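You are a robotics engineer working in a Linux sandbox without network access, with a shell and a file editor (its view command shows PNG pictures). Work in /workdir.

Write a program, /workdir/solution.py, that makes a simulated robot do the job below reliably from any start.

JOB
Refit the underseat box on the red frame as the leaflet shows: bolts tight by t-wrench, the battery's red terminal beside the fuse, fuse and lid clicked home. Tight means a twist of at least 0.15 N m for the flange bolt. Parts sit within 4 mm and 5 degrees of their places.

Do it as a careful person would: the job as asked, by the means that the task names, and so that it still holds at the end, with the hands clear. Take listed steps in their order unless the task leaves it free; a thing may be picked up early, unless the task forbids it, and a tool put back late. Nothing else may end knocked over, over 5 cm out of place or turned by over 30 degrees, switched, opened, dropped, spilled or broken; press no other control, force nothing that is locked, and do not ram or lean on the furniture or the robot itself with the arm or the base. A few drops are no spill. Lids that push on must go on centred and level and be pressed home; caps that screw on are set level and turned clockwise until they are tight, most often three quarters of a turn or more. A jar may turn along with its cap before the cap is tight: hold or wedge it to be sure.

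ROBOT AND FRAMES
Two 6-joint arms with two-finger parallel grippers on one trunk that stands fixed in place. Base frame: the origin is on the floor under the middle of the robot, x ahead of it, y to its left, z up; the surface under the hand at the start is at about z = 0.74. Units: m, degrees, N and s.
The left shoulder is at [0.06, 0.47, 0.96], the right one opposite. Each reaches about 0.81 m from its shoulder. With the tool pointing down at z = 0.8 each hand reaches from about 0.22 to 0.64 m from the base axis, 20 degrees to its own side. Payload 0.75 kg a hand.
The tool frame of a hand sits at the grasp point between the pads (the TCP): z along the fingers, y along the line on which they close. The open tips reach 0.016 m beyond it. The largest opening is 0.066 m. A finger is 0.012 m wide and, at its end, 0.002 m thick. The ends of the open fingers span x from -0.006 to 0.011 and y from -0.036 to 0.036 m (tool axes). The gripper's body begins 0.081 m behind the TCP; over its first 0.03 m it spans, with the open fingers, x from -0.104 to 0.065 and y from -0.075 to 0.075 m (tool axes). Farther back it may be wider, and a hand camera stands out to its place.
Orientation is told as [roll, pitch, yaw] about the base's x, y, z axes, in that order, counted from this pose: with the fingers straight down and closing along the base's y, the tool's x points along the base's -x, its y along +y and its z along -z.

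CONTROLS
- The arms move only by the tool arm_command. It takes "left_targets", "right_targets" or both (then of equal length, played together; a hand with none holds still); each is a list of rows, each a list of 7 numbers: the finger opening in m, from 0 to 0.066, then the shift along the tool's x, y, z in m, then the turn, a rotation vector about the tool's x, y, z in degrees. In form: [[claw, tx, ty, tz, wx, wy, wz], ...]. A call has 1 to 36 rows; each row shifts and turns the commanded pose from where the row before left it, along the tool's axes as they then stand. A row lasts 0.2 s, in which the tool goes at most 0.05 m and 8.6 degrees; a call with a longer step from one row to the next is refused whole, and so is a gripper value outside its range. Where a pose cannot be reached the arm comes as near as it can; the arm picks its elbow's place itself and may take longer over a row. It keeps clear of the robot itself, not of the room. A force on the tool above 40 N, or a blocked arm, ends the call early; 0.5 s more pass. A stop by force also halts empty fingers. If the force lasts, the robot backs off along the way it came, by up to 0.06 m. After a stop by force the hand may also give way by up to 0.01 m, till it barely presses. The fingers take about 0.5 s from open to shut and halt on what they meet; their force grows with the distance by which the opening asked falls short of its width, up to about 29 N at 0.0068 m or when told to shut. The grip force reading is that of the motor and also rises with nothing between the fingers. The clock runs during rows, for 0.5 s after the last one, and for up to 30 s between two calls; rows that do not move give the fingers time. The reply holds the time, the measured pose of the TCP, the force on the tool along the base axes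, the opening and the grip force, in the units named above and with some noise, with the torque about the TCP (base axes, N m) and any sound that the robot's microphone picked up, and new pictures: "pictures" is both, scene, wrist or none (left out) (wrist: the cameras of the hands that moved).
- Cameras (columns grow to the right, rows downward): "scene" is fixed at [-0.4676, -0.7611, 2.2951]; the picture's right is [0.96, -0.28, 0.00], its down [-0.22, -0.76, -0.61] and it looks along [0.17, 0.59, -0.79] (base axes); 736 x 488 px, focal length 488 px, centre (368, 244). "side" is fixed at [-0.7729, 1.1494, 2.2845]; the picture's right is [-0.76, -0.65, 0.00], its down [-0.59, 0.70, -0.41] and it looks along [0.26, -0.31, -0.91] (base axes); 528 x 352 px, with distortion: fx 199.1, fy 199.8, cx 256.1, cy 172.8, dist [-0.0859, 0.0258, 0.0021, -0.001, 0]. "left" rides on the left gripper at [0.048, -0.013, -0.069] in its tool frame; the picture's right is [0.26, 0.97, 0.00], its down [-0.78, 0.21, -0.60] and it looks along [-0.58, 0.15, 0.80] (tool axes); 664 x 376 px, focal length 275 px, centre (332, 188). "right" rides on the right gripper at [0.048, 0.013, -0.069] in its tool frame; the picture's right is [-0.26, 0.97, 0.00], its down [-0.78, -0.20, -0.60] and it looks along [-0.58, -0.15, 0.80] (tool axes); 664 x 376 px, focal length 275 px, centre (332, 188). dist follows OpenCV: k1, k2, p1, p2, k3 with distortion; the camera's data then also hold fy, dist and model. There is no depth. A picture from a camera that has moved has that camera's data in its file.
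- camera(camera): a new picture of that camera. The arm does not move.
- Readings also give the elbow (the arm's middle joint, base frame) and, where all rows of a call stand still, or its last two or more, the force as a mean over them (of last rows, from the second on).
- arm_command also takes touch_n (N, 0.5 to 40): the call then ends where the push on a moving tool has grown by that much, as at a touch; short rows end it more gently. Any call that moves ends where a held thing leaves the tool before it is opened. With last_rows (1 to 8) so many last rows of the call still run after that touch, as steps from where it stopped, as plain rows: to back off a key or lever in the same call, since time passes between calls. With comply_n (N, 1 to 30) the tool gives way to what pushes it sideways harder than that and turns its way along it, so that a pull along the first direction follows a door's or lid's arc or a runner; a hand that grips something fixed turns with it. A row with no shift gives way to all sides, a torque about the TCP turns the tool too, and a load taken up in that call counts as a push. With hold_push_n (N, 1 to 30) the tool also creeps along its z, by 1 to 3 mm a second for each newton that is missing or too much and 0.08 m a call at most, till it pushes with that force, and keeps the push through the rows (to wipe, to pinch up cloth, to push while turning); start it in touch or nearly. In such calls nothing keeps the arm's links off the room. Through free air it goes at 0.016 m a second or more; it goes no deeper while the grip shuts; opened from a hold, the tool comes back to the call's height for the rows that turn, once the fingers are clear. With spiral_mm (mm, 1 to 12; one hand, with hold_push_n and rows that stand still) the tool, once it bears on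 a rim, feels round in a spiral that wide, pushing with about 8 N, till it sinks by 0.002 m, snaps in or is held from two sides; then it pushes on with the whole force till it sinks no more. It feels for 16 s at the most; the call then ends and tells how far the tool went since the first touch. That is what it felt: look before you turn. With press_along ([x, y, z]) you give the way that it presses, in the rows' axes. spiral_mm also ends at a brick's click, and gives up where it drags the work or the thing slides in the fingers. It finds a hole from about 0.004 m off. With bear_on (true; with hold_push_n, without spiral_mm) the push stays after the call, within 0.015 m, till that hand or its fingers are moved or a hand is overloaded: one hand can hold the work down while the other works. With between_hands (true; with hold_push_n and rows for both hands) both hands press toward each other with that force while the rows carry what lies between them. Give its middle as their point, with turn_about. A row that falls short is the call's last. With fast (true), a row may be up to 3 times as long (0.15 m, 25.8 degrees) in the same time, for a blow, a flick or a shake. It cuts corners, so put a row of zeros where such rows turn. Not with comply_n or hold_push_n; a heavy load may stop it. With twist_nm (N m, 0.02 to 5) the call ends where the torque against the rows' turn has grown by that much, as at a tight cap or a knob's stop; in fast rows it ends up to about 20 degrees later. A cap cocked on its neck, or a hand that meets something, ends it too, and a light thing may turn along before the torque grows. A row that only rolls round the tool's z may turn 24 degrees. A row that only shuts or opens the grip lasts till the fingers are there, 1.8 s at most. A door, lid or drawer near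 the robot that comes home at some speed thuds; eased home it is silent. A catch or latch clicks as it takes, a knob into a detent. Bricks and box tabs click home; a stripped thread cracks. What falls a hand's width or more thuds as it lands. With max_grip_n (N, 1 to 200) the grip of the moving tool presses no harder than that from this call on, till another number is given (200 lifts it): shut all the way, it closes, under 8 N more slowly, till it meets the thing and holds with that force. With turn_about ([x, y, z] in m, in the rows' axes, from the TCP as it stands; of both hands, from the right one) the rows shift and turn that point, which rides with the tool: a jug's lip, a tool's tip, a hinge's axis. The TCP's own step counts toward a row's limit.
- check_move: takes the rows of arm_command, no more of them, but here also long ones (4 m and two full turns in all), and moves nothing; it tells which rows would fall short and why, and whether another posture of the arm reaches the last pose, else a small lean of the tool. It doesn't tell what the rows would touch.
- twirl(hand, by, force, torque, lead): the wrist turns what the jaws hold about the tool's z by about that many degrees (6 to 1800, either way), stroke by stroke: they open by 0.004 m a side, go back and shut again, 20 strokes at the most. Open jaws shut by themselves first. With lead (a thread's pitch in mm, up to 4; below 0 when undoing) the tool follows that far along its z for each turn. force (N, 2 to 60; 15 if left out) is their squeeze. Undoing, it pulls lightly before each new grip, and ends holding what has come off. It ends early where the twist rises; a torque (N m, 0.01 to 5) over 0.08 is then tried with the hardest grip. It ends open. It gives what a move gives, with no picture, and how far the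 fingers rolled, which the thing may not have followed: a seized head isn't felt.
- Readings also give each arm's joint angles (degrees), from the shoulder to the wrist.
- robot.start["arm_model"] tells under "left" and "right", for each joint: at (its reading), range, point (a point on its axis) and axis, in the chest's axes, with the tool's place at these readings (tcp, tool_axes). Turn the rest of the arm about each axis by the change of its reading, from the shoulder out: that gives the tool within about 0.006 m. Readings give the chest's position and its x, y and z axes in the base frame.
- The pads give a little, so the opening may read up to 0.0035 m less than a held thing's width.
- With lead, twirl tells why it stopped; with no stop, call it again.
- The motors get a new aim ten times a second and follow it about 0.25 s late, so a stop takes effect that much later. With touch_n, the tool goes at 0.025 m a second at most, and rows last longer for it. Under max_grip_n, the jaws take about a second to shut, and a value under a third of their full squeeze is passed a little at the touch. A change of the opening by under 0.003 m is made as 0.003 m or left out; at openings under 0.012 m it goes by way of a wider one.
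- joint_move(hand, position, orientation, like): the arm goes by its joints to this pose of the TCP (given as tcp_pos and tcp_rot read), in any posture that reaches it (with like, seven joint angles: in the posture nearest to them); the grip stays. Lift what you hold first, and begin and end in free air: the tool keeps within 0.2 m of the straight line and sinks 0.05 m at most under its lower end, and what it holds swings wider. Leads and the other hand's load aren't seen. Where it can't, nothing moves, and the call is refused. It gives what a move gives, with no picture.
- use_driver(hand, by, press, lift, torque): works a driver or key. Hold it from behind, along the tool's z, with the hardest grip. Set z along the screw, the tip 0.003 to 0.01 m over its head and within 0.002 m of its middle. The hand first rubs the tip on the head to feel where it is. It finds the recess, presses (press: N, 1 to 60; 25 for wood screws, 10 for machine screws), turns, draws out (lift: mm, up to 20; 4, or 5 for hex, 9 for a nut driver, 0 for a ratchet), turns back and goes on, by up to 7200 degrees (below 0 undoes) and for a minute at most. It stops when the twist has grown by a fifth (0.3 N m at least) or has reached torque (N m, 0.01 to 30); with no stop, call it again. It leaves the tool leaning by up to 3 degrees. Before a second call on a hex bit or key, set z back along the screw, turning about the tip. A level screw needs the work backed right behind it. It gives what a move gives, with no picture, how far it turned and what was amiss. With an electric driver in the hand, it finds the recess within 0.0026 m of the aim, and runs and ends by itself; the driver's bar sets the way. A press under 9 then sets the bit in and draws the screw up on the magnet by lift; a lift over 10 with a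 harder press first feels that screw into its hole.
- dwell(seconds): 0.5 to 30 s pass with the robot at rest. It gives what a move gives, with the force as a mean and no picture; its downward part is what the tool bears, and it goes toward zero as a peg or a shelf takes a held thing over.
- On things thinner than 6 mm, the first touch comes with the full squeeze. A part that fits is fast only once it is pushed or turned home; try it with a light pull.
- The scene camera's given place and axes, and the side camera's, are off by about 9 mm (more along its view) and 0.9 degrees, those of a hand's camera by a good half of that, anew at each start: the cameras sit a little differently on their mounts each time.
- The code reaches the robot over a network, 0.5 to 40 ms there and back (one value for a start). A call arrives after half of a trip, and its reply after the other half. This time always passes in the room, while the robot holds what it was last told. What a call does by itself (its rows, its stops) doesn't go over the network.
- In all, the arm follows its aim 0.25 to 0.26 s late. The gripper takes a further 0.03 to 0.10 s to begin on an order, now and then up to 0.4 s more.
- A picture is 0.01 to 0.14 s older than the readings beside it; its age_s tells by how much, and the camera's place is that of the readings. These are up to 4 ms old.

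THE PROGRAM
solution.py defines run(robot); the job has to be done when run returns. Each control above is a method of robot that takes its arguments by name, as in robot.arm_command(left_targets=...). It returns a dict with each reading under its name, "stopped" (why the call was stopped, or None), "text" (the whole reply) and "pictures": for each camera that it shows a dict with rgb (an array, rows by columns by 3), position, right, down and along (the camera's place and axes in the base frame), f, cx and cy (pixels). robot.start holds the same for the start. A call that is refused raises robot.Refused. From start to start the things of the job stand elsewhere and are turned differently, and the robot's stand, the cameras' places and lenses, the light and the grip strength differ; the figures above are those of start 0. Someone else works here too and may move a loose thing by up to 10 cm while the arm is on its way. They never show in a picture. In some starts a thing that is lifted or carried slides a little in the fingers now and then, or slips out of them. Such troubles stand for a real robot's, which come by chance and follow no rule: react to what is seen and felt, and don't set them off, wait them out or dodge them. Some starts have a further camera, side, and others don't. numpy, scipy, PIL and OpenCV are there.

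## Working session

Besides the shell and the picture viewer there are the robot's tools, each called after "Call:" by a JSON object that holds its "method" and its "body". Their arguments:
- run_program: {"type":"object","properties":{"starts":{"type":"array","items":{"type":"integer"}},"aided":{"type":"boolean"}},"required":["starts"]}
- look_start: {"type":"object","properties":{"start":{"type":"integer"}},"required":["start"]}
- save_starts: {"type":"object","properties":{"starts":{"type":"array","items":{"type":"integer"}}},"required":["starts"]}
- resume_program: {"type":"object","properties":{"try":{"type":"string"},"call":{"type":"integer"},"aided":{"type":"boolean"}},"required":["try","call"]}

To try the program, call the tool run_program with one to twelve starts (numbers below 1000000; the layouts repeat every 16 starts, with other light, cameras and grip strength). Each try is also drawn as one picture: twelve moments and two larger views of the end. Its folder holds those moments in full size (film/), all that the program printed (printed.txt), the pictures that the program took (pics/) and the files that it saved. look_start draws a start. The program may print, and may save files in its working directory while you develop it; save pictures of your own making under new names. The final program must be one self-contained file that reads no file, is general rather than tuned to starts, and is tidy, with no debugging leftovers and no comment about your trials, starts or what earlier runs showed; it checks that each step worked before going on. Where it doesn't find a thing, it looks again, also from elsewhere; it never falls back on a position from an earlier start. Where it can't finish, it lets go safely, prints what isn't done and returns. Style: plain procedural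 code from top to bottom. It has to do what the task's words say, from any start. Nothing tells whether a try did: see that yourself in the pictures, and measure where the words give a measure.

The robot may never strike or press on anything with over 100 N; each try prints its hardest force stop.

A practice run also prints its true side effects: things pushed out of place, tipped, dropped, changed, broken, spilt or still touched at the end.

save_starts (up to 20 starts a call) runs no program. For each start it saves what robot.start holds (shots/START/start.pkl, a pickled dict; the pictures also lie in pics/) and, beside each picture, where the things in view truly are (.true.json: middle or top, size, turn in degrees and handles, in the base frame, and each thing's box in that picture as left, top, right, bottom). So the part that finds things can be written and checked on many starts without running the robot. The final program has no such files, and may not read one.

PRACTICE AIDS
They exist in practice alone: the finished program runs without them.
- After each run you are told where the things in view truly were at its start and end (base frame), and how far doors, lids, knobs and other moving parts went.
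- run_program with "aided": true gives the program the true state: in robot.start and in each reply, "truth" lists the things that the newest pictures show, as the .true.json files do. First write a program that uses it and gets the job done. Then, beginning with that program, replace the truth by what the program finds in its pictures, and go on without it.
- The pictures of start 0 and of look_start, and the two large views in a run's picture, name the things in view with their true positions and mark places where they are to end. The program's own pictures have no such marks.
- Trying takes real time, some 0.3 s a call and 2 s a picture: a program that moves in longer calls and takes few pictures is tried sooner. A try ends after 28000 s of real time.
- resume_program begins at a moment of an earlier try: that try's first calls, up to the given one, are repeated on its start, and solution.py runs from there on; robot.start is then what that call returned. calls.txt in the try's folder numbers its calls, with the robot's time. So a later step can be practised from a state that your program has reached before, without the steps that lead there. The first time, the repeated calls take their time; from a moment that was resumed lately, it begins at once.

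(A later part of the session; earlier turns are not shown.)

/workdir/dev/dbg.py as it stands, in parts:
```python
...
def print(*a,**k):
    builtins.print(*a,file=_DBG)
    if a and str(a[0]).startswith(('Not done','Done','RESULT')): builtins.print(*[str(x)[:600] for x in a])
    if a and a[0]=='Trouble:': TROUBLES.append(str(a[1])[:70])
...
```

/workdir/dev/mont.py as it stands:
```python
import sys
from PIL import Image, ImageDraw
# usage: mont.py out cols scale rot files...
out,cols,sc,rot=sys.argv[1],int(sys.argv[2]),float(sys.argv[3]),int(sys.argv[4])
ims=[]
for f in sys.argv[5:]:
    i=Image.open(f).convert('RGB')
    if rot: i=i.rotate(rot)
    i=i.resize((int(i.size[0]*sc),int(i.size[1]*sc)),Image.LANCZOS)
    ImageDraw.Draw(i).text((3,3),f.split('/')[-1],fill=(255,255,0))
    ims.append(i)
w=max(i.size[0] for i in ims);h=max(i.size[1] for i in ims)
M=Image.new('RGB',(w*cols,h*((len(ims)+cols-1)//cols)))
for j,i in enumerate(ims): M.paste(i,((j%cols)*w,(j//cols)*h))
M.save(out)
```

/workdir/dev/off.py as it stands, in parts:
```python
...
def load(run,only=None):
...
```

View /workdir/tmp/a.png

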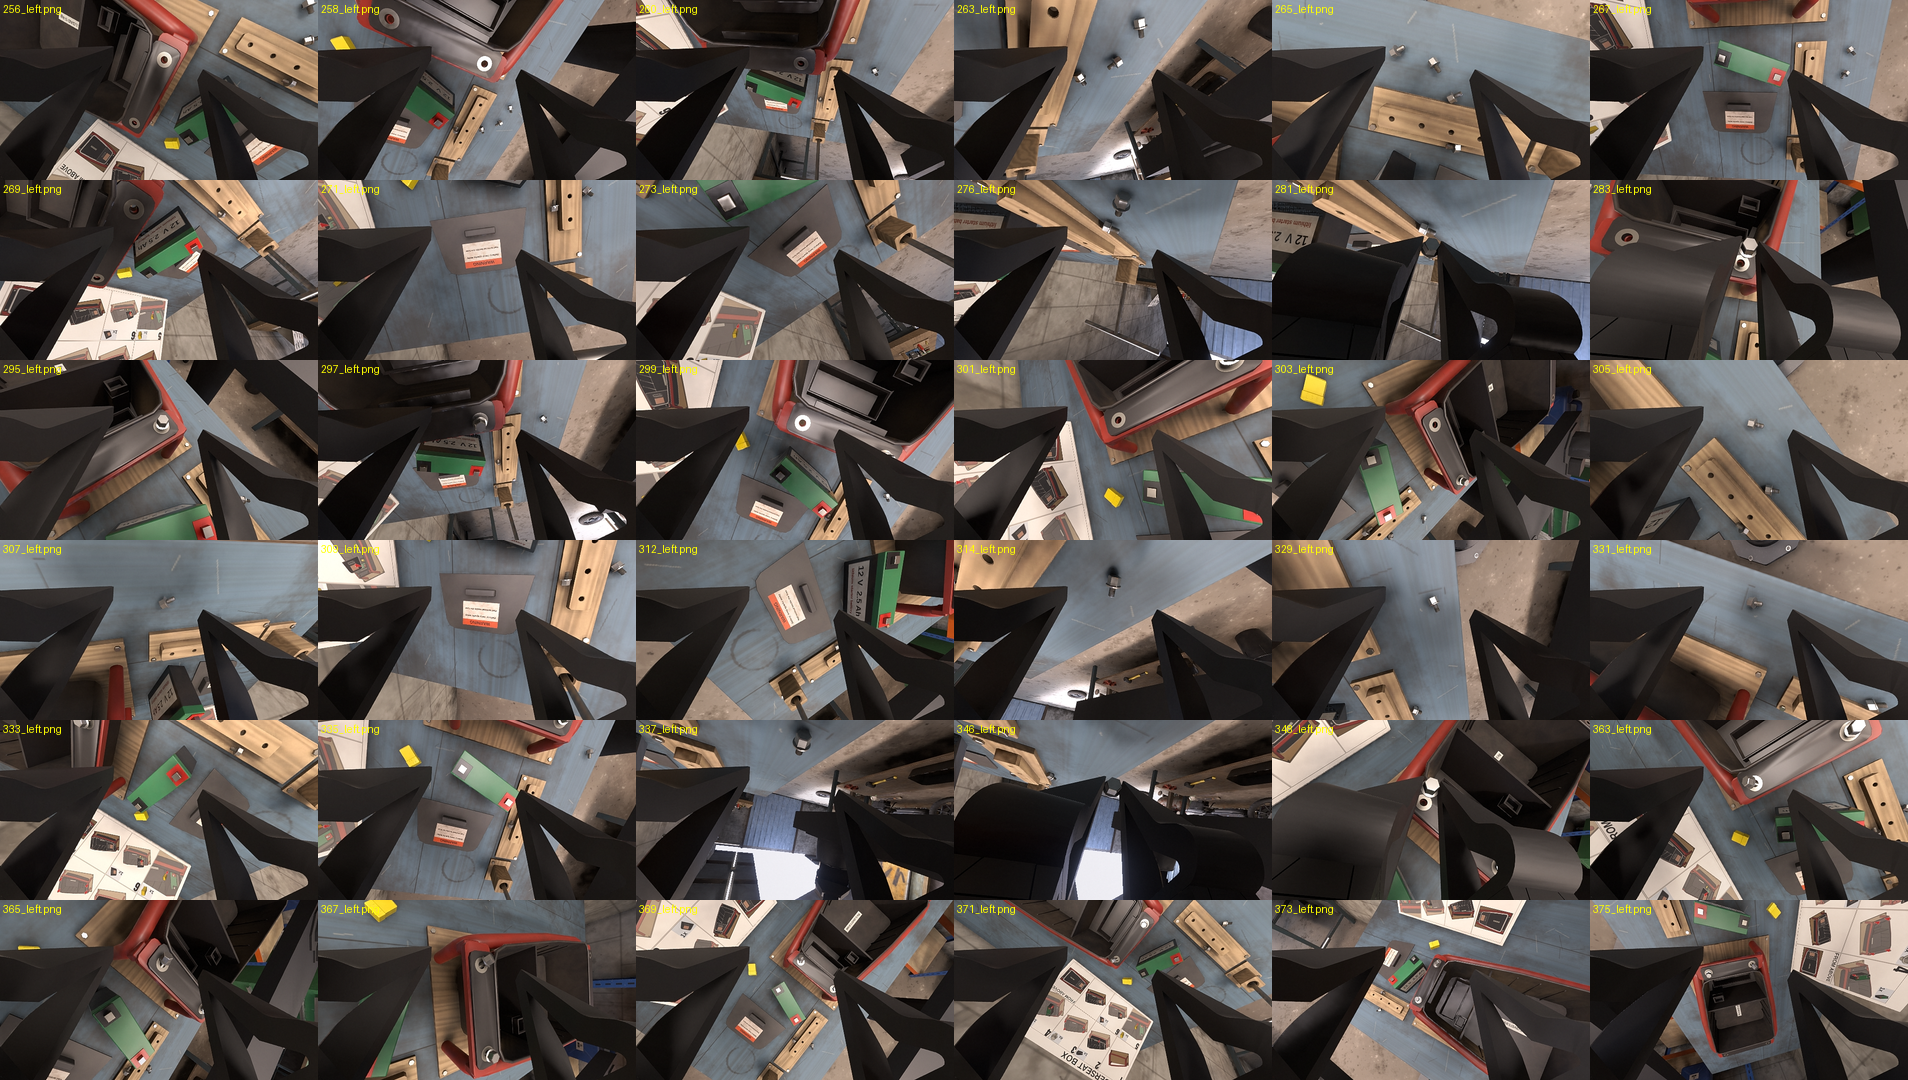

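View /workdir/tmp/b.png

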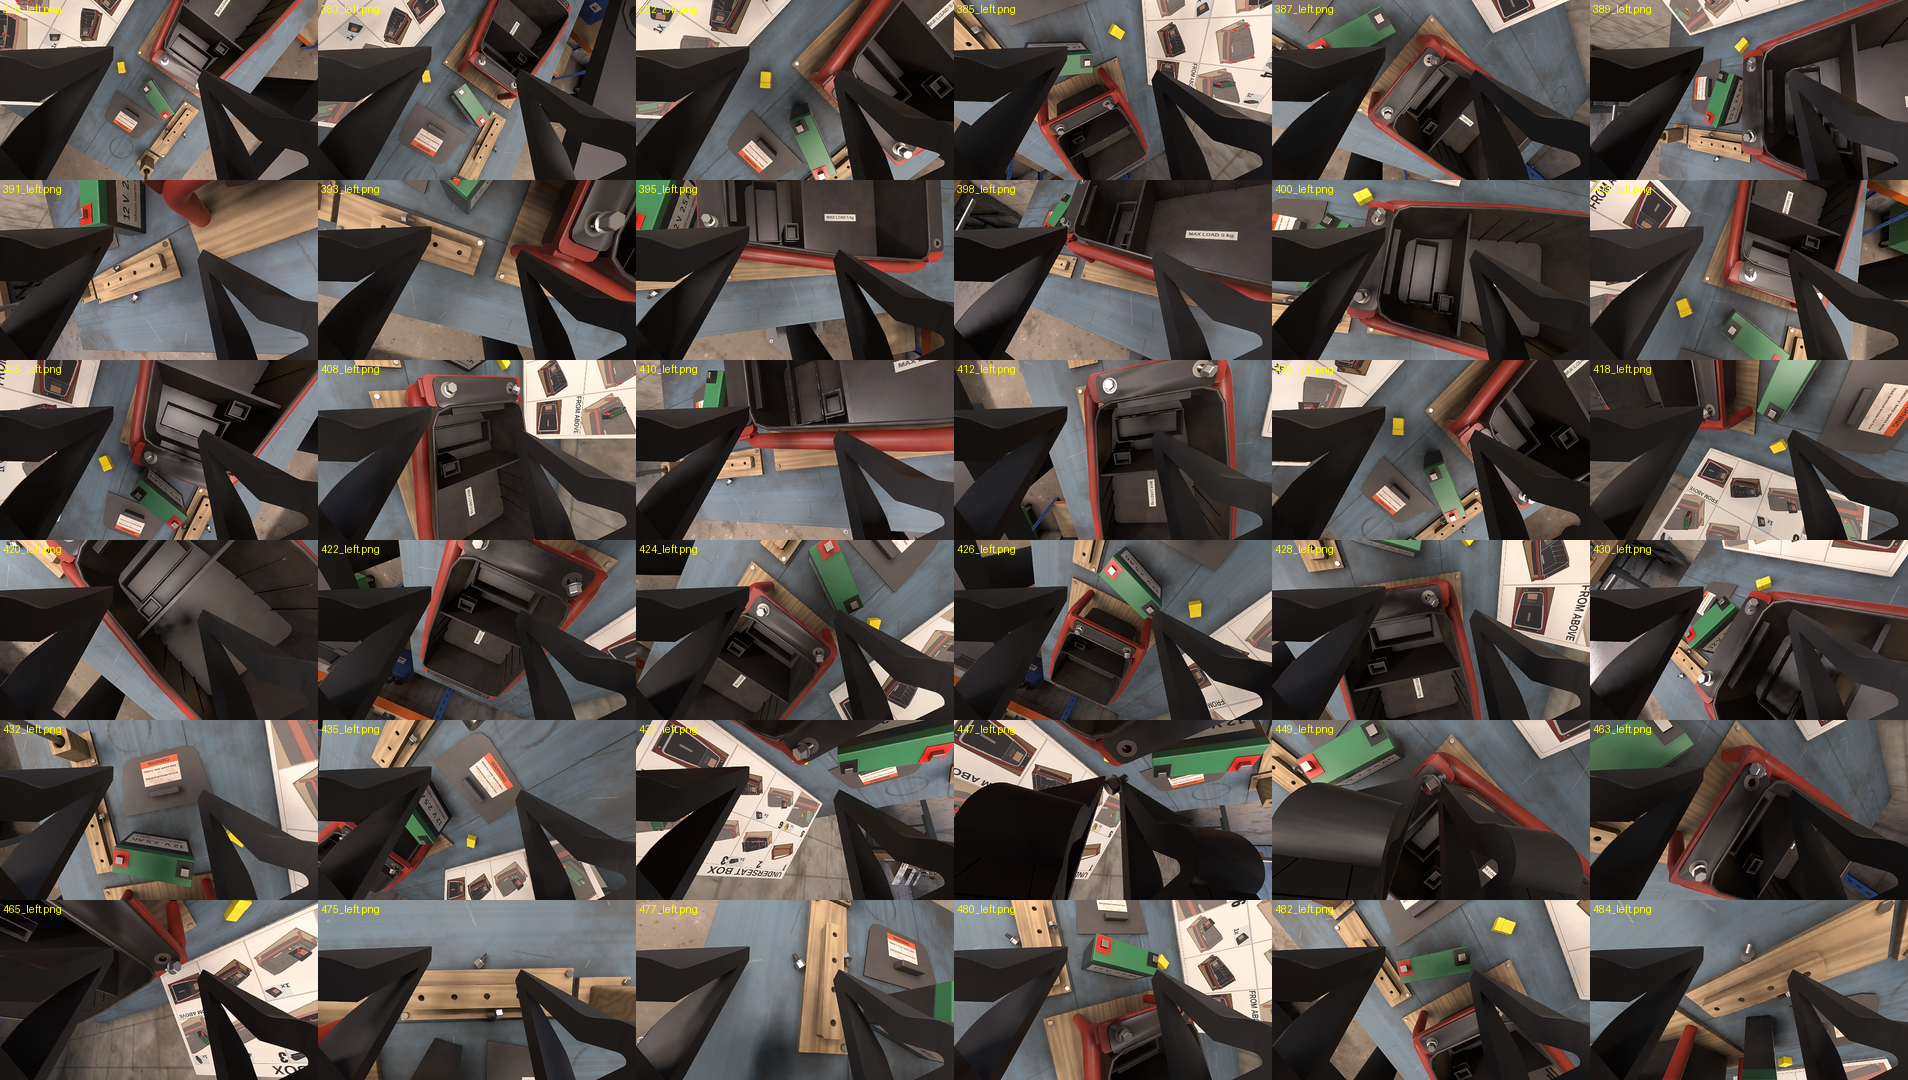

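```bash
cd /workdir; python - <<'E'
import cv2,numpy as np,json
P='/workdir/runs/077_start140/pics/'
ims=[]
for n in ['348','363','367','437','447','449','463','465']:
    im=cv2.imread(P+n+'_left.png');im=(255*(im/255)**0.6).astype(np.uint8)
    c=im[40:220,242:422];c=cv2.resize(c,None,fx=2.6,fy=2.6,interpolation=cv2.INTER_CUBIC);cv2.putText(c,n,(4,16),0,0.6,(0,255,255),1);ims.append(c)
cv2.imwrite('/workdir/tmp/a.png',np.vstack([np.hstack(ims[:4]),np.hstack(ims[4:])]))
E
ls runs/077_start138/pics | grep png | sort -n | awk '{printf "%s ",$0}' | sed 's/.png//g; s/_left/L/g; s/_right/R/g; s/_scene/S/g'; echo
```

```text
000L 000R 000S 000_side 008L 010L 013L 015L 018L 020L 023L 025L 028L 030L 033L 035L 038L 040L 043L 045L 048L 050L 053L 055L 060R 062R 065R 067R 070R 072R 075R 077R 079R 082R 084R 087R 089R 092R 094R 096R 099R 101R 103R 107R 112L 114L 116L 118L 121L 123L 125L 128L 130L 132L 135L 138R 140R 143R 145R 147R 150R 155R 159R 161L 163L 167R 169L 171L 176R 178L 180L 183R 186L 188L 198R 200R 202R 206L 208L 210L 213R 215R 218R 221L 223L 225L 243L 245L 247L 250R 252R 255R 258L 260L 262L 264L 266L 269L 271L 273L 286L 288L 291L 301L 303L 305L 308L 311L 316L 318L 328L 330L 332L 334L 336L 338L 340L 343L 345L 348L 364L 366L 369L 376L 378L 387L 389L 393R 395R 397R 400L 402L 404L 406L 408L 410L 413L 427L 429L 434R 449R 451R 455R 462R 464R 475R 477R 479R 481R 483R 487L 489L 491L 493L 495L 508L 510L 513R 529R 531R 533R 540R 542R 552R 555R 558L 560L 562L 565L 573R 575R 576L 584R 585R 586L 596R 597L 602R 603L 613L 618L 623L 629L 634L 639L 644L 649L 654L 660L 665L 670L 675L 680L 685L 691L 696L 701L 706L 708L 710L 720R 722R 723L 735R 736R 737L 750L 763L 765L 772R 774R 775L 786R 787R 788L 800L 805L 810L 815L 820L 825L 831L 836L 841L 846L 851L 856L 861L 867L 872L 874L 876L 885R 887R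 888L 896R 897R 898L 911L 925L 927L 934R 936R 937L 947R 948R 949L 957R 958L 969L 982L 984L 990L 995L 1000L 1005L 1007L 1009L 1020L 1022L 1034L 1036L 1043R 1045R 1046L 1049R 1058L 1060L 1061R 1069L 1070L 1071R 1081R 1086R 1091R 1096R 1101R 1107R 1112R 1117R 1122R 1127R 1132R 1137R 1142R 1147R 1153R 1158R 1163R 1168R 1173R 1175R 1177R 1188R 1190R 1200L 1202L 1203R 1211L 1212L 1213R 1222R 1227R 1232R 1237R 1242R 1247R 1252R 1257R 1262R 1267R 1273R 1278R 1283R 1288R 1293R 1298R 1303R 1308R 1313R 1315R 1317R 1330R 1332R 1341L 1343L 1344R 1347L 1356R 1359R 1360L 1364R 1365R 1366L 1377L 1381L 1383L 1385L 1387L 1389L 1391L 1393L 1395L 1406L 1412L 1414L 1416L 1418L 1420L 1422L 1424L 1426L 1428L 1430L 1432L 1435R 1437R 1439R 1441R 1443R 1445R 1448L 1450L 1452L 1454L 1456L 1458L 1460L 1462L 1464L 1466L 1468L 1470L 1472L 1474L 1480L 1482L 1484L 1486L 1488L 1490L 1492L 1494L 1496L 1498L 1500L 1502L 1505R 1507R 1509R 1511R 1513R 1515R 1518L 1520L 1522L 1524L 1526L 1528L 1530L 1533L 1536R 1538R 1540R 1542R 1544R 1546R 1549R 1551R 1554L 1556L 1558L 1561R 1563R 1565R 1567R 1569R 1571R 1576L 1578L 1580L 1583R 1585R 1587R 1589R 1591R 1593R 1596L 1598L 1600L 1603R 1605R 1607R 1609R 1611R 1613R 1617L 1619L 1621L 1624L 1626L 1628L 1630L 1632L 1634L 1637R 1639R 1641R 1643R 1645R 1647R 1650L 1652L 1654L 1656L 1658L 1660L 1662L 1664L 1666L 1669R 1671R 1673R 1675R 1677R 1679R 1684L 1686L 1688L 1691R 1693R 1695R 1698R 1700R 1702R 1704R 1707R 1709R 1711R 1713R 1715R 1717R 1719R 1721R 1723R 1725R 1727R 1729R 1731R 1733R 1735R 1738L 1740L 1742L 1745R 1747R 1749R 1751R 1753R 1755R 1758L 1760L 1762L 1764L 1766L 1768L 1770L 1772L 1774L 1776L 1778L 1780L 1782L 1784L 1787L 1789L 1791L 1793L 1795L 1797L 1800R 1802R 1804R 1806R 1808R 1810R 1812R 1814R 1816R 1818R 1820R 1822R 1824R 1827R 1829R 1831R 1833R 1835R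 1837R 1839R 1844L 1846L 1848L 1850L 1852L 1854L 1856L 1858L 1860L 1862L 1864L 1866L 1868L 1870L 1873R 1875R 1877R 1879R 1882R 1884R 1887L 1889L 1891L 1894L 1897L 1899L 1901L 1904L 1907L 1910R 1912R 1914R 1916R 1918R 1920R 1923L 1925L 1927L 1929L 1931L 1933L 1938L 1940L 1942L 1944L 1946L 1948L 1950L 1952L 1954L 1956L 1958L 1960L 1962L 1964L 1968R 1970R 1972R 1974R 1976R 1978R 1981L 1983L 1985L 1987L 1989L 1991L 1993L 1995L 1997L 2000L 2002L 2004L 2006L 2008L 2013L 2015L 2017L 2019L 2021L 2023L 2025L 2027L 2029L 2031L 2033L 2036L 2039R 2041R 2043R 2045R 2047R 2049R 2052L 2054L 2056L 2058L 2061L 2063L 2065L 2067L 2069L 2072R 2074R 2076R 2078R 2080R 2082R 2084R 2086R 2088R 2090R 2092R 2094R 2096R 2099R 2102L 2104L 2106L 2109R 2111R 2113R 2115R 2117R 2119R 2124L 2126L 2128L 2130L 2132L 2134L 2136L 2138L 2140L 2142L 2144L 2146L 2149R 2151R 2153R 2155R 2157R 2159R 2163L 2165L 2167L 2169L 2171L 2173L 2175L 2177L 2179L 2181L 2183L 2185L 2187L 2189L 2191L 2193L 2195L 2197L 2199L 2201L 2204R 2206R 2208R 2210R 2212R 2214R 2216R 2218R 2220R 2222R 2224R 2226R 2228R 2230R 2232R 2234R 2236R 2238R 2240R 2242R 2245R 2247R 2249R 2252R 2254R 2256R 2259L 2261L 2263L 2266R 2268R 2270R 2272R 2275R 2277R 2280L 2282L 2284L 2286L 2288L 2290L 2292L 2294L 2296L 2298L 2300L 2302L 2304L 2306L 2308L 2310L 2312L 2314L 2316L 2318L 2321R 2323R 2325R 2327R 2329R 2331R 2333R 2335R 2337R 2339R 2341R 2343R 2346R 2348R 2350R 2352R 2354R 2356R 2358R 2360R 
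```

View /workdir/tmp/a.png

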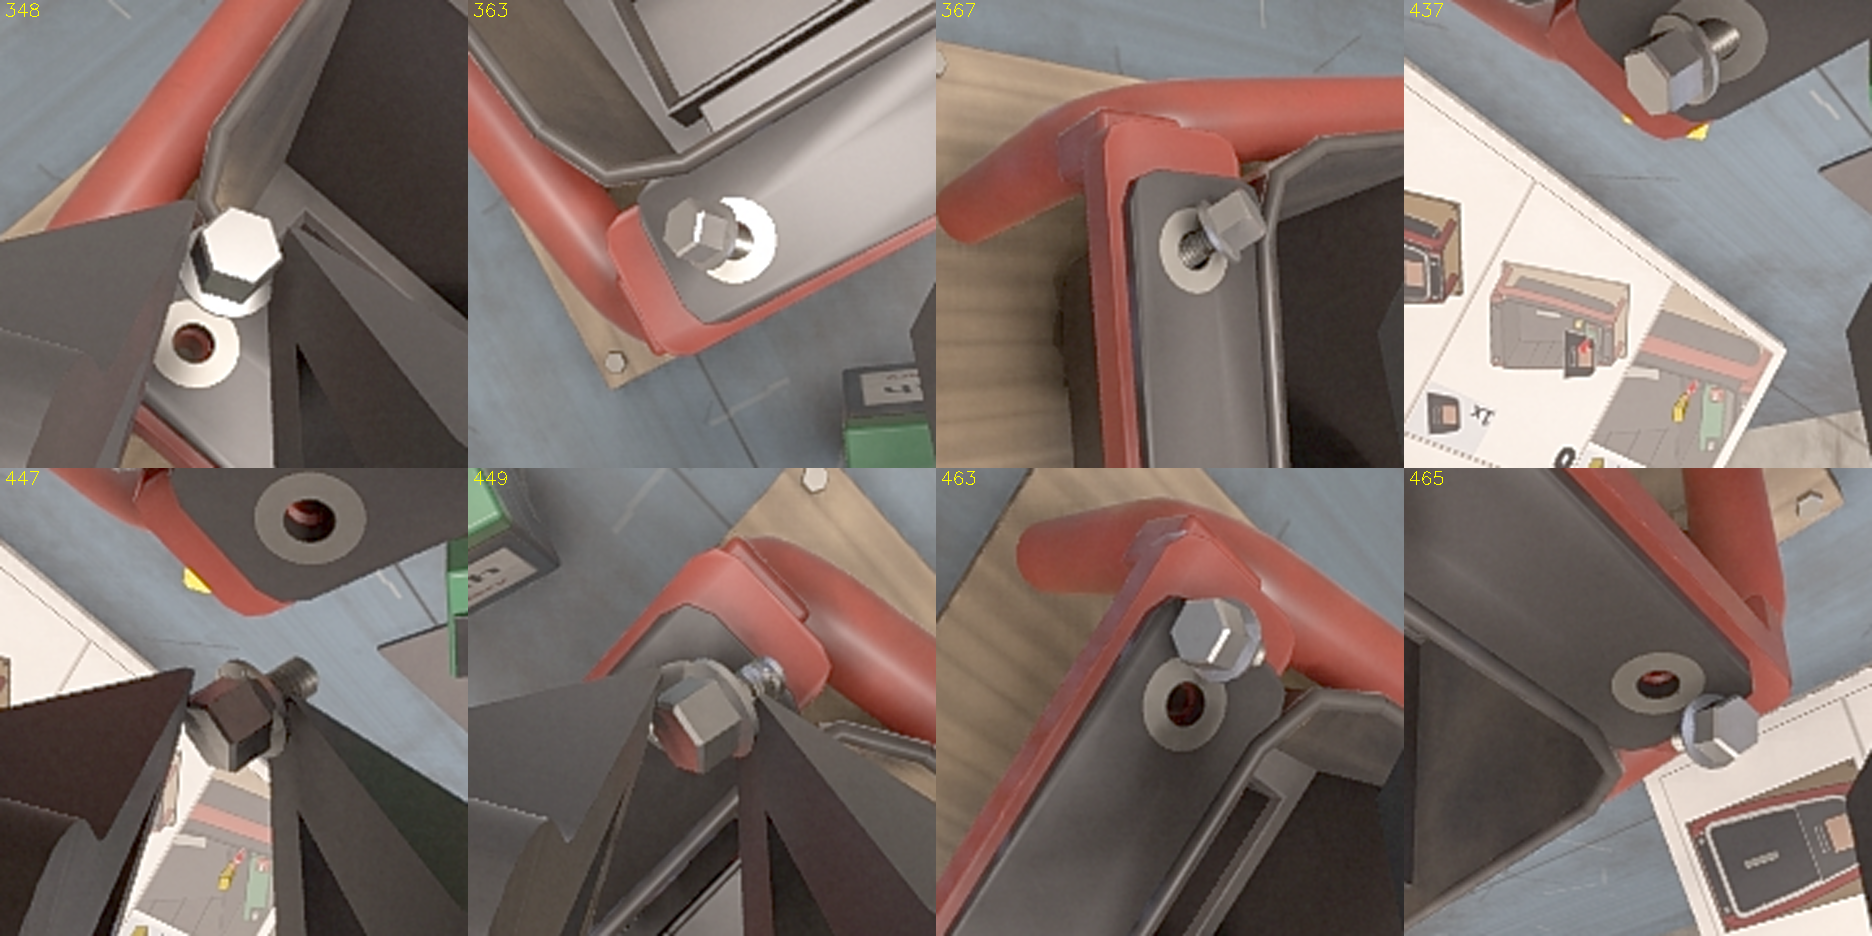

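```bash
cd /workdir; P=runs/077_start138/pics; f=""; for n in 1377 1381 1383 1385 1387 1389 1391 1393 1395 1406 1412 1414 1416 1418 1420 1422 1424 1426 1428 1430; do f="$f $P/${n}_left.png"; done; python dev/mont.py tmp/a.png 4 0.7 0 $f; python - <<'E'
import json
P='/workdir/runs/077_start138/pics/'
for n in [1391,1393,1395,1406,1412]:
    d=json.load(open(P+'%d_left.json'%n));print(n,d['position'],d['along'])
E
```

```text
1391 [0.5679, 0.348, 0.9929] [-0.21, -0.1282, -0.9693]
1393 [0.5289, 0.4859, 0.9487] [0.1364, -0.7482, -0.6493]
1395 [0.529, 0.1408, 0.9399] [-0.1226, 0.4463, -0.8865]
1406 [0.5067, 0.1615, 0.9392] [-0.1193, 0.4489, -0.8856]
1412 [0.468, 0.2268, 1.0075] [0.1823, -0.0514, -0.9819]
```

View /workdir/tmp/a.png

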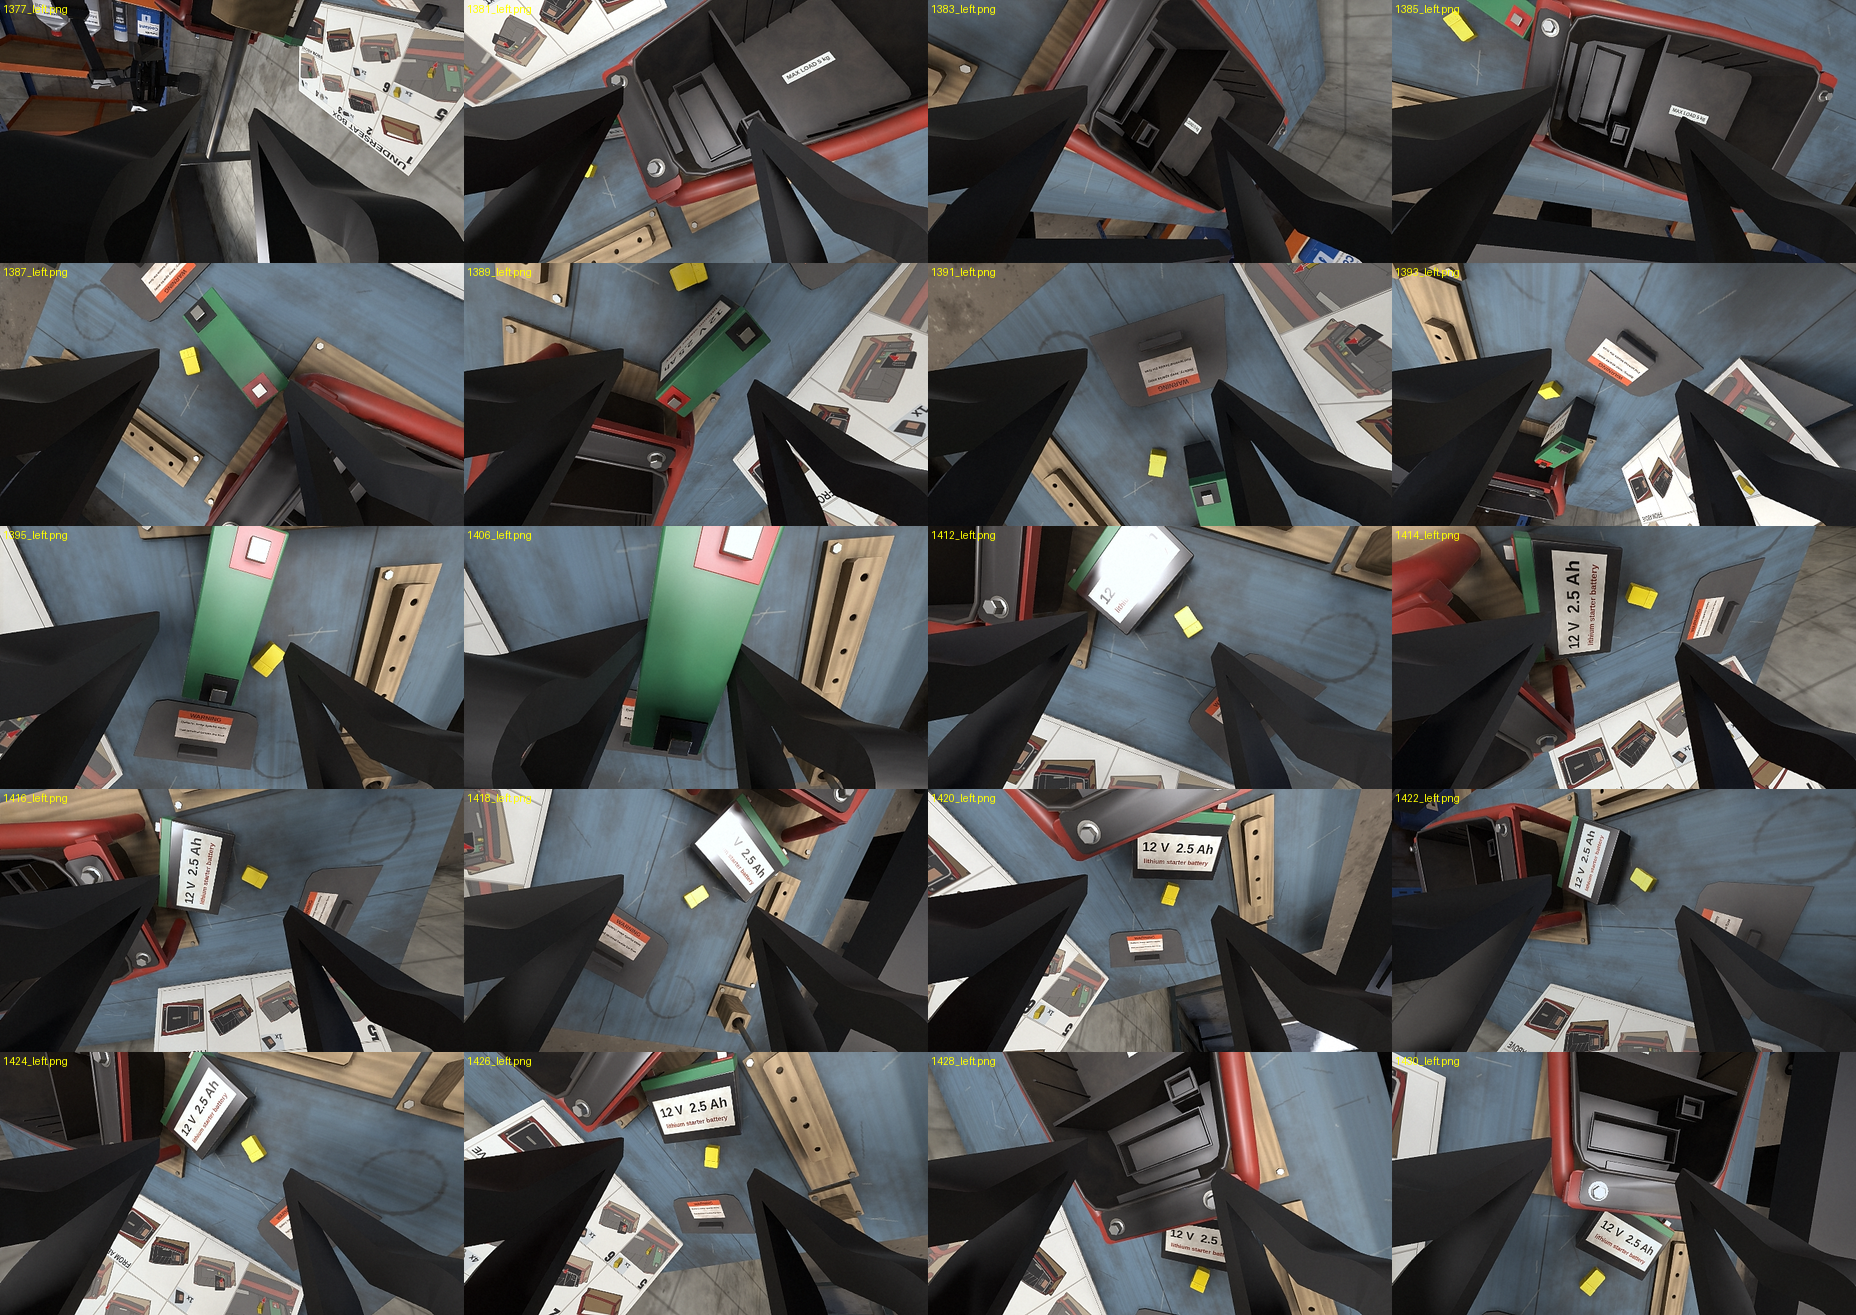

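```bash
cd /workdir; cat src/p6.py
```

```text
# ------------------------------------------------ ways to hold and to move them

def tool_on(R, point, pad=PAD):
    """The pose of a tool that is turned by R and has its pads at a point."""
    return pose(R, point - R @ pad)


def facing(direction, closing):
    """The turn of a tool that points along a direction and closes along another."""
    z = unit(direction)
    y = unit(closing - z * (z @ closing))
    return np.c_[np.cross(y, z), y, z]


def grips(point, closing, leans, width, gap, dislike=0.0, direction=-Z, seats=True):
    """Grips on a point of a thing (mm), leaning about the line on which the fingers close. The fingers
    read `width` on it and open by `gap` to take it; `seats` tells if it can be fitted in such a grip."""
    return [dict(tool=tool_on(facing(rot(closing, -lean) @ direction, s * closing), np.array(point) * MM),
                 width=width * MM, gap=gap * MM, dislike=dislike + 0.4 * (min(abs(lean), 60) / 45) ** 2, seats=seats)
            for lean in leans for s in (1, -1)]


def wall_grips(xs, depth):
    """Grips on the long walls of the box, `depth` under their rim."""
    found = []
    for x, side in product(xs, (1, -1)):
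        y, beyond = np.interp([x, x + 1], *RIM[:len(RIM) // 2].T) * -1
        R = rz(bearing([1, beyond - y]) * side) @ rot(X, -4.5 * side)
        point = np.array([x, side * (y - 2), 109.4]) - depth * R[:, 2]
        found += grips(point, R[:, 1] * side, range(-30, 31, 10), 4.5, 30, abs(x - np.mean(xs)) / 40, -R[:, 2])
    return found


LEANS = list(product([0], (0, -8, 8, -15, 15)))
SKEWS = list(product((0, -15, 15, -30, 30, -45, 45), (0, -12, 12, -24, 24)))
KIND = dict(
    frame=dict(model=FRAME, blocks=frame_blocks, centre=(0, 0, 110)),
    rack=dict(model=RACK, blocks=rack_blocks, centre=(0, 0, 10)),
    stand=dict(model=STAND, blocks=stand_blocks, centre=(0, 0, STAND_TOP)),
    wrench=dict(model=WRENCH, hull=WRENCH_HULL, body=WRENCH['points'], blocks=wrench_blocks, mass=0.19,
                centre=(0, 0, 120), rests=[rot(X, 91.4)], rise=0.05, doubt=[1, 1, 1, 1, 1, 1], skews=LEANS,
                grips=grips((0, 0, 118), X, (-30, -15, 0, 15, 30), 7.5, 26, 0, -Y, False)[::2]),
    box=dict(model=BOX, hull=BOX_HULL, blocks=box_blocks, mass=0.5, centre=(0, 0, 50), rests=[np.eye(3)], rise=0.04,
             doubt=[1, 1, 1, 4, 1, 1], skews=[(0, 0)], grips=wall_grips((-12, 14, 40), 24)),
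    battery=dict(model=BATTERY, blocks=battery_blocks, mass=0.45, centre=(0, 0, 42), rests=[np.eye(3)], rise=0.04,
                 doubt=[2, 1, 2, 2, 3, 2], skews=LEANS,
                 grips=grips((0, 0, 70), X, (-42, -35, -25, -12, 0, 12, 25, 35, 42), 38.5, 60)),
    lid=dict(model=LID, blocks=lid_blocks, mass=0.05, centre=(5, 0, 3), rests=[np.eye(3)], rise=0.04,
             doubt=[2, 1, 2, 2, 3, 2], skews=LEANS,
             grips=grips((21, 0, 11), X, (-42, -35, -25, -12, 0, 12, 25, 35, 42), 10.5, 26)),
    fuse=dict(model=FUSE, blocks=fuse_blocks, mass=0.01, centre=(0, 0, 17), rests=[ry(87), np.eye(3)], rise=0.035,
              lies=[ry(87), ry(101), ry(73), ry(93) @ rz(18), ry(93) @ rz(-18), ry(88) @ rz(90), ry(0), ry(180)],
              scores=(0.5, 0.6), doubt=[1, 0.5, 1, 1, 4, 3], skews=SKEWS,
              grips=[dict(how, dislike=how['dislike'] + 4 * max(0, how['tool'][2, 0]))    # a low camera sees its foot
                     for lean in range(-30, 31, 5) for how in grips((0.12 * lean, 0, 30), Y, [lean], 20.5, 34)]
              + grips((0, 0, 27), Y, (-43, 43), 20.5, 34, seats=False)
              + grips((0, 0, 21), Y, (-115, -90, -65, 65, 90, 115), 20.5, 34, seats=False)
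              + grips((0, 0, 21), X, (-115, -90, -65, -43, 43, 65, 90, 115), 15, 28, 0.3, seats=False)
              + grips((0, 0, 17), Z, (-25, 0, 25), 33.5, 48, 1.5, X, False)
              + grips((0, 0, 17), Z, (-25, 0, 25), 33.5, 48, 1.5, -X, False)),
    bolt=dict(model=BOLT, blocks=bolt_blocks, mass=0.01, centre=(0, 0, 3), rests=[ry(106)], rise=0.035,
              lies=[ry(106) @ rz(30), ry(100), ry(65) @ rz(15), ry(52), ry(180)],
              scores=(0.36, 0.45), doubt=[0.8, 0.5, 0.8, 2, 4, 3], skews=SKEWS,
              grips=grips((0, 0, 3.5), Y, (22, 35, 48, 55, 60, 63), 12.6, 24)[1::2]
              + grips((0, 0, 3.5), Y, (35, 50, 63, 80, 93, 106, 120, 137, 150), 12.6, 24, seats=False)
              + grips((0, 0, 3.5), Y, (65, 80, 93, 106, 120, 137, 150), 12.6, 19, 1, seats=False)
              + grips((0, 0, -7), Y, (80, 106, 128, 148), 4.3, 12, 1.5, seats=False)
              + grips((0, 0, -0.5), Z, (-20, 0, 20), 18.5, 28, 2, X, False)))


def kind(name):
    return KIND[name.split()[0]]


def outline(name):
    points = kind(name).get('hull', kind(name)['model'])['points']
    return points[::len(points) // (500 if name == 'box' else 150) + 1]


def resting(model, R, place):
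    """The pose of a shape that is turned by R and lies on the surface at `place`."""
    points = model['points'] @ R.T
    return pose(R, place - [*(points[:, :2].min(0) + points[:, :2].max(0)) / 2, min(points[:, 2].min(), 0)])


def load_of(name, tool):
    """The mass of a thing, and its centre in the frame of a tool that has this pose on it."""
    return kind(name)['mass'], at(inv(tool), np.array(kind(name)['centre']) * MM)


def effort(h, name, poses, grip, gap):
    """How awkward it is to lead a thing through some poses in a grip; infinite where it can't be done."""
    tools = [P @ grip['tool'] for P in poses]
    q = posture(h, tools[0]) if abs(tools[0][2, 1]) < 0.3 and tools[0][2, 2] < -0.4 else None
    rest = None if q is None else trace(h, q, tools[1:], 50)
    if rest is None:
        return np.inf
    qs, skip = np.array([q] + rest), (name, 'other arm', 'load')
    room = least_room(h, qs, gap, skip, 0.002)
    if room < 0.0005:
        return np.inf
    around = least_room(h, qs, gap, skip + ('table',), 0.012)
    elbow = min(min(q[2], actual(h, q)[2]) for q in qs)
    wants = ((40 - elbow) / 15, (25 - np.abs(qs[:, 4]).min()) / 8, (0.006 - room) / 0.002,
             (0.014 - around) / 0.007, (strain(h, q, load_of(name, grip['tool'])) - STALL + 0.7) / 0.8)
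    return grip['dislike'] + np.sum(np.maximum(wants, 0) ** 2)


def crowding(points, room, skip):
    """By how much, all in all, some points fall short of having this room."""
    return np.maximum(room - distances(points, skip), 0).sum()


def slide(h, name, P, T):
    """The shifts over the table, one after the other, that bring a thing at P with the tool on it at T to
    where it can be lifted: near enough for the shoulder, and out from under the frame. Gives None if there is
    no such way. Small things are pushed aside only if need be."""
    def hindrance(q, by):
        overhang = crowding(raised + by, 0.015, {'table', *WORLD} - {'frame'}) * (P[2, 3] < NOW['table'] + 0.006)
        return max(strain(h, q, load) - STALL + spare, 0) + 10 * overhang

    load, points = load_of(name, inv(P) @ T), at(P, outline(name))
    if load[0] < HEAVY:
        return []
    raised = np.concatenate([points + z * Z for z in (0.01, 0.025, 0.04)])
    for spare, small in ((0.8, []), (0.45, []), (0.6, BOLTS + ['fuse']), (0.2, [])):
        skip, seen = (name, 'table', 'other arm', 'load', *small), {(0, 0)}
        ways = [(hindrance(posture(h, T, 1.5), np.zeros(3)), crowding(points, 0.004, skip), [(0, 0)])]
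        while ways and len(seen) < 250:
            left, tight, way = heappop(ways)
            if not left:
                return [np.r_[cell, 0] * 0.01 for cell in way[1:]]
            for cell in set(product(*[(c - 1, c, c + 1) for c in way[-1]])) - seen:
                seen.add(cell)
                by = np.r_[cell, 0] * 0.01
                q, tighter = posture(h, shift(by) @ T), crowding(points + by, 0.004, skip)
                if q is not None and tighter <= 0.9 * tight and clearance(h, q, 0.04, skip) > 0.003:
                    heappush(ways, (hindrance(q, by), tighter, way + [cell]))
    return None


def lifts(P, height):
    return [up(z) @ P for z in np.linspace(0.003, height, int(height / 0.04) + 2)]


def rest_places(name, near):
    """Poses in which a thing can be put down on the way: on the table and clear of the rest. A bolt can also
    stand on its head on a flange of the fitted box, for where the hands share no other place."""
    spots = NOW['spots'][distances(NOW['spots'], (name, 'table')) > 0.025]
    reach = np.array([np.linalg.norm(spots - SHOULDER[h], axis=1) for h in HANDS])
    room = np.minimum(distances(spots + 0.05 * Z, (name, 'table')), 0.09)
    wishes = [reach.max(0), np.linalg.norm(spots - near, axis=1), *np.abs(reach - 0.55), *np.abs(reach - 0.42)]
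    wishes += [np.abs(reach.min(0) - 0.45) + RANDOM.uniform(0, 1, len(spots)) for _ in range(NOW['chance'])]
    places = []
    for R, yaw in product(kind(name)['rests'], range(0, 360, 20)):
        P = resting(kind(name)['model'], rz(yaw) @ R, np.zeros(3))
        points = at(P, outline(name))
        chosen = []
        for wish in wishes:
            order = np.argsort(wish - 3 * room + 0.2 * wishes[0])[:150]
            spot = next((s for s in spots[order] if distances(points + s, (name, 'table')).min() > 0.008), None)
            if spot is not None and all(np.linalg.norm(spot - other) > 0.05 for other in chosen):
                chosen.append(spot)
        places += [shift(spot) @ P for spot in chosen]
        if name in BOLTS and 'box' in FITTED:
            places += [pose(rz(yaw) @ ry(180), at(PLACE['box'], np.array([x, y, COLLAR_TOP + 9]) * MM))
                       for x, y in ((-181, 0), (181, -25))]
    return places


def efforts(h, name, grip, endings, places):
    """The effort of fitting a thing by each of the endings in a grip, and of having it at each place."""
    return np.array([effort(h, name, way, grip, grip['width'] + 0.005) if grip['seats'] else np.inf for way in endings]
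                    + [effort(h, name, lifts(P, kind(name)['rise']), grip, grip['gap']) for P in places])


def hazard(name, T, gap):
    """The risk in taking a thing with the tool at T: that the fingers land on something beside it if they are
    a little off, or that it goes wrong as it did before."""
    points = at(up(0.003) @ T, hand_points(gap))
    room = min(distances(points + [*offset, 0], (name, 'table')).min() for offset in ring(3, 8) * MM)
    return (min(room, 0) / 0.0007) ** 2 + 5 * sum(apart(T, U) < 0.005 and angle(T, U) < 10 for U in NOW['tried'])


def reaches(name, I):
    """How far a thing, at I in the tool frame, reaches toward either finger."""
    x, y, _ = at(I, outline(name)).T
    return np.abs(np.percentile(y[np.abs(x - PAD[0]) < 0.01], (0, 100)))


def plan(name, P, endings, used=()):
    """How to take a thing at P so that it gets to its place with the least effort, directly or by way of
    places where it is taken anew, if possible not those `used` before. Gives the hand, the grip, the tool's
    pose, those places and what is left to do from each. With no endings the thing only has to be put aside."""
    keys = [(h, grip) for h in HANDS for grip in kind(name)['grips']]
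    places, n = rest_places(name, P[:3, 3]), len(endings)
    table = np.array([efforts(h, name, grip, endings, places) for h, grip in keys])
    detour = [3 + 4 * (place[2, 3] > NOW['table'] + 0.05)
              + sum(1 + 6 * (apart(place, U) < 0.01 and angle(place, U) < 10) for U in used) for place in places]
    left = np.r_[np.zeros(n), np.full(len(places), np.inf if n else 0)]
    for _ in range(3 if n else 0):
        left[n:] = (table[:, n:] + (table + left).min(1, keepdims=True)).min(0) + detour
    if name in BOLTS:
        P = pose(rz(bearing(P[:3, 2])) @ ry(slant(P[:3, 2])), P[:3, 3])
    spins, skews = (range(0, 360, 20), LEANS) if name in BOLTS and P[2, 2] < -0.9 else ([0], kind(name)['skews'])
    options = []
    for (k, (h, grip)), spin, (yaw, lean) in product(enumerate(keys), spins, skews):
        skew = abs(yaw) / 8 + abs(lean) / 5
        bound = (table[k] + left)[n if skew else 0:].min(initial=np.inf) + skew + RANDOM.uniform(0, NOW['chance'])
        S = P @ pose(rz(spin))
        T = S @ grip['tool']
        S = about(at(T, PAD), rz(yaw) @ rot(np.cross(Z, T[:3, 1]), lean)) @ S
        wider = reaches(name, inv(S @ grip['tool']) @ P) - reaches(name, inv(grip['tool'])) if yaw else np.zeros(2)
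        how = dict(grip, seats=grip['seats'] and not skew, gap=min(grip['gap'] + 2 * max(*wider, 0), 0.066))
        options.append((bound + (np.ptp(wider) / 0.004) ** 2, h, how, S))
    best = (np.inf,)
    for bound, h, grip, S in sorted(options, key=lambda option: option[0]):
        if bound + grip['dislike'] < best[0]:
            T, total = S @ grip['tool'], bound + effort(h, name, lifts(S, kind(name)['rise']), grip, grip['gap'])
            total += total < best[0] and hazard(name, T, grip['gap'])
            if total < best[0] and slide(h, name, P, T) is not None:
                best = total, h, grip, T
    if np.isinf(best[0]):
        raise Failed('no hand can bring the %s to its place' % name)
    return (*best[1:], places, left)
```

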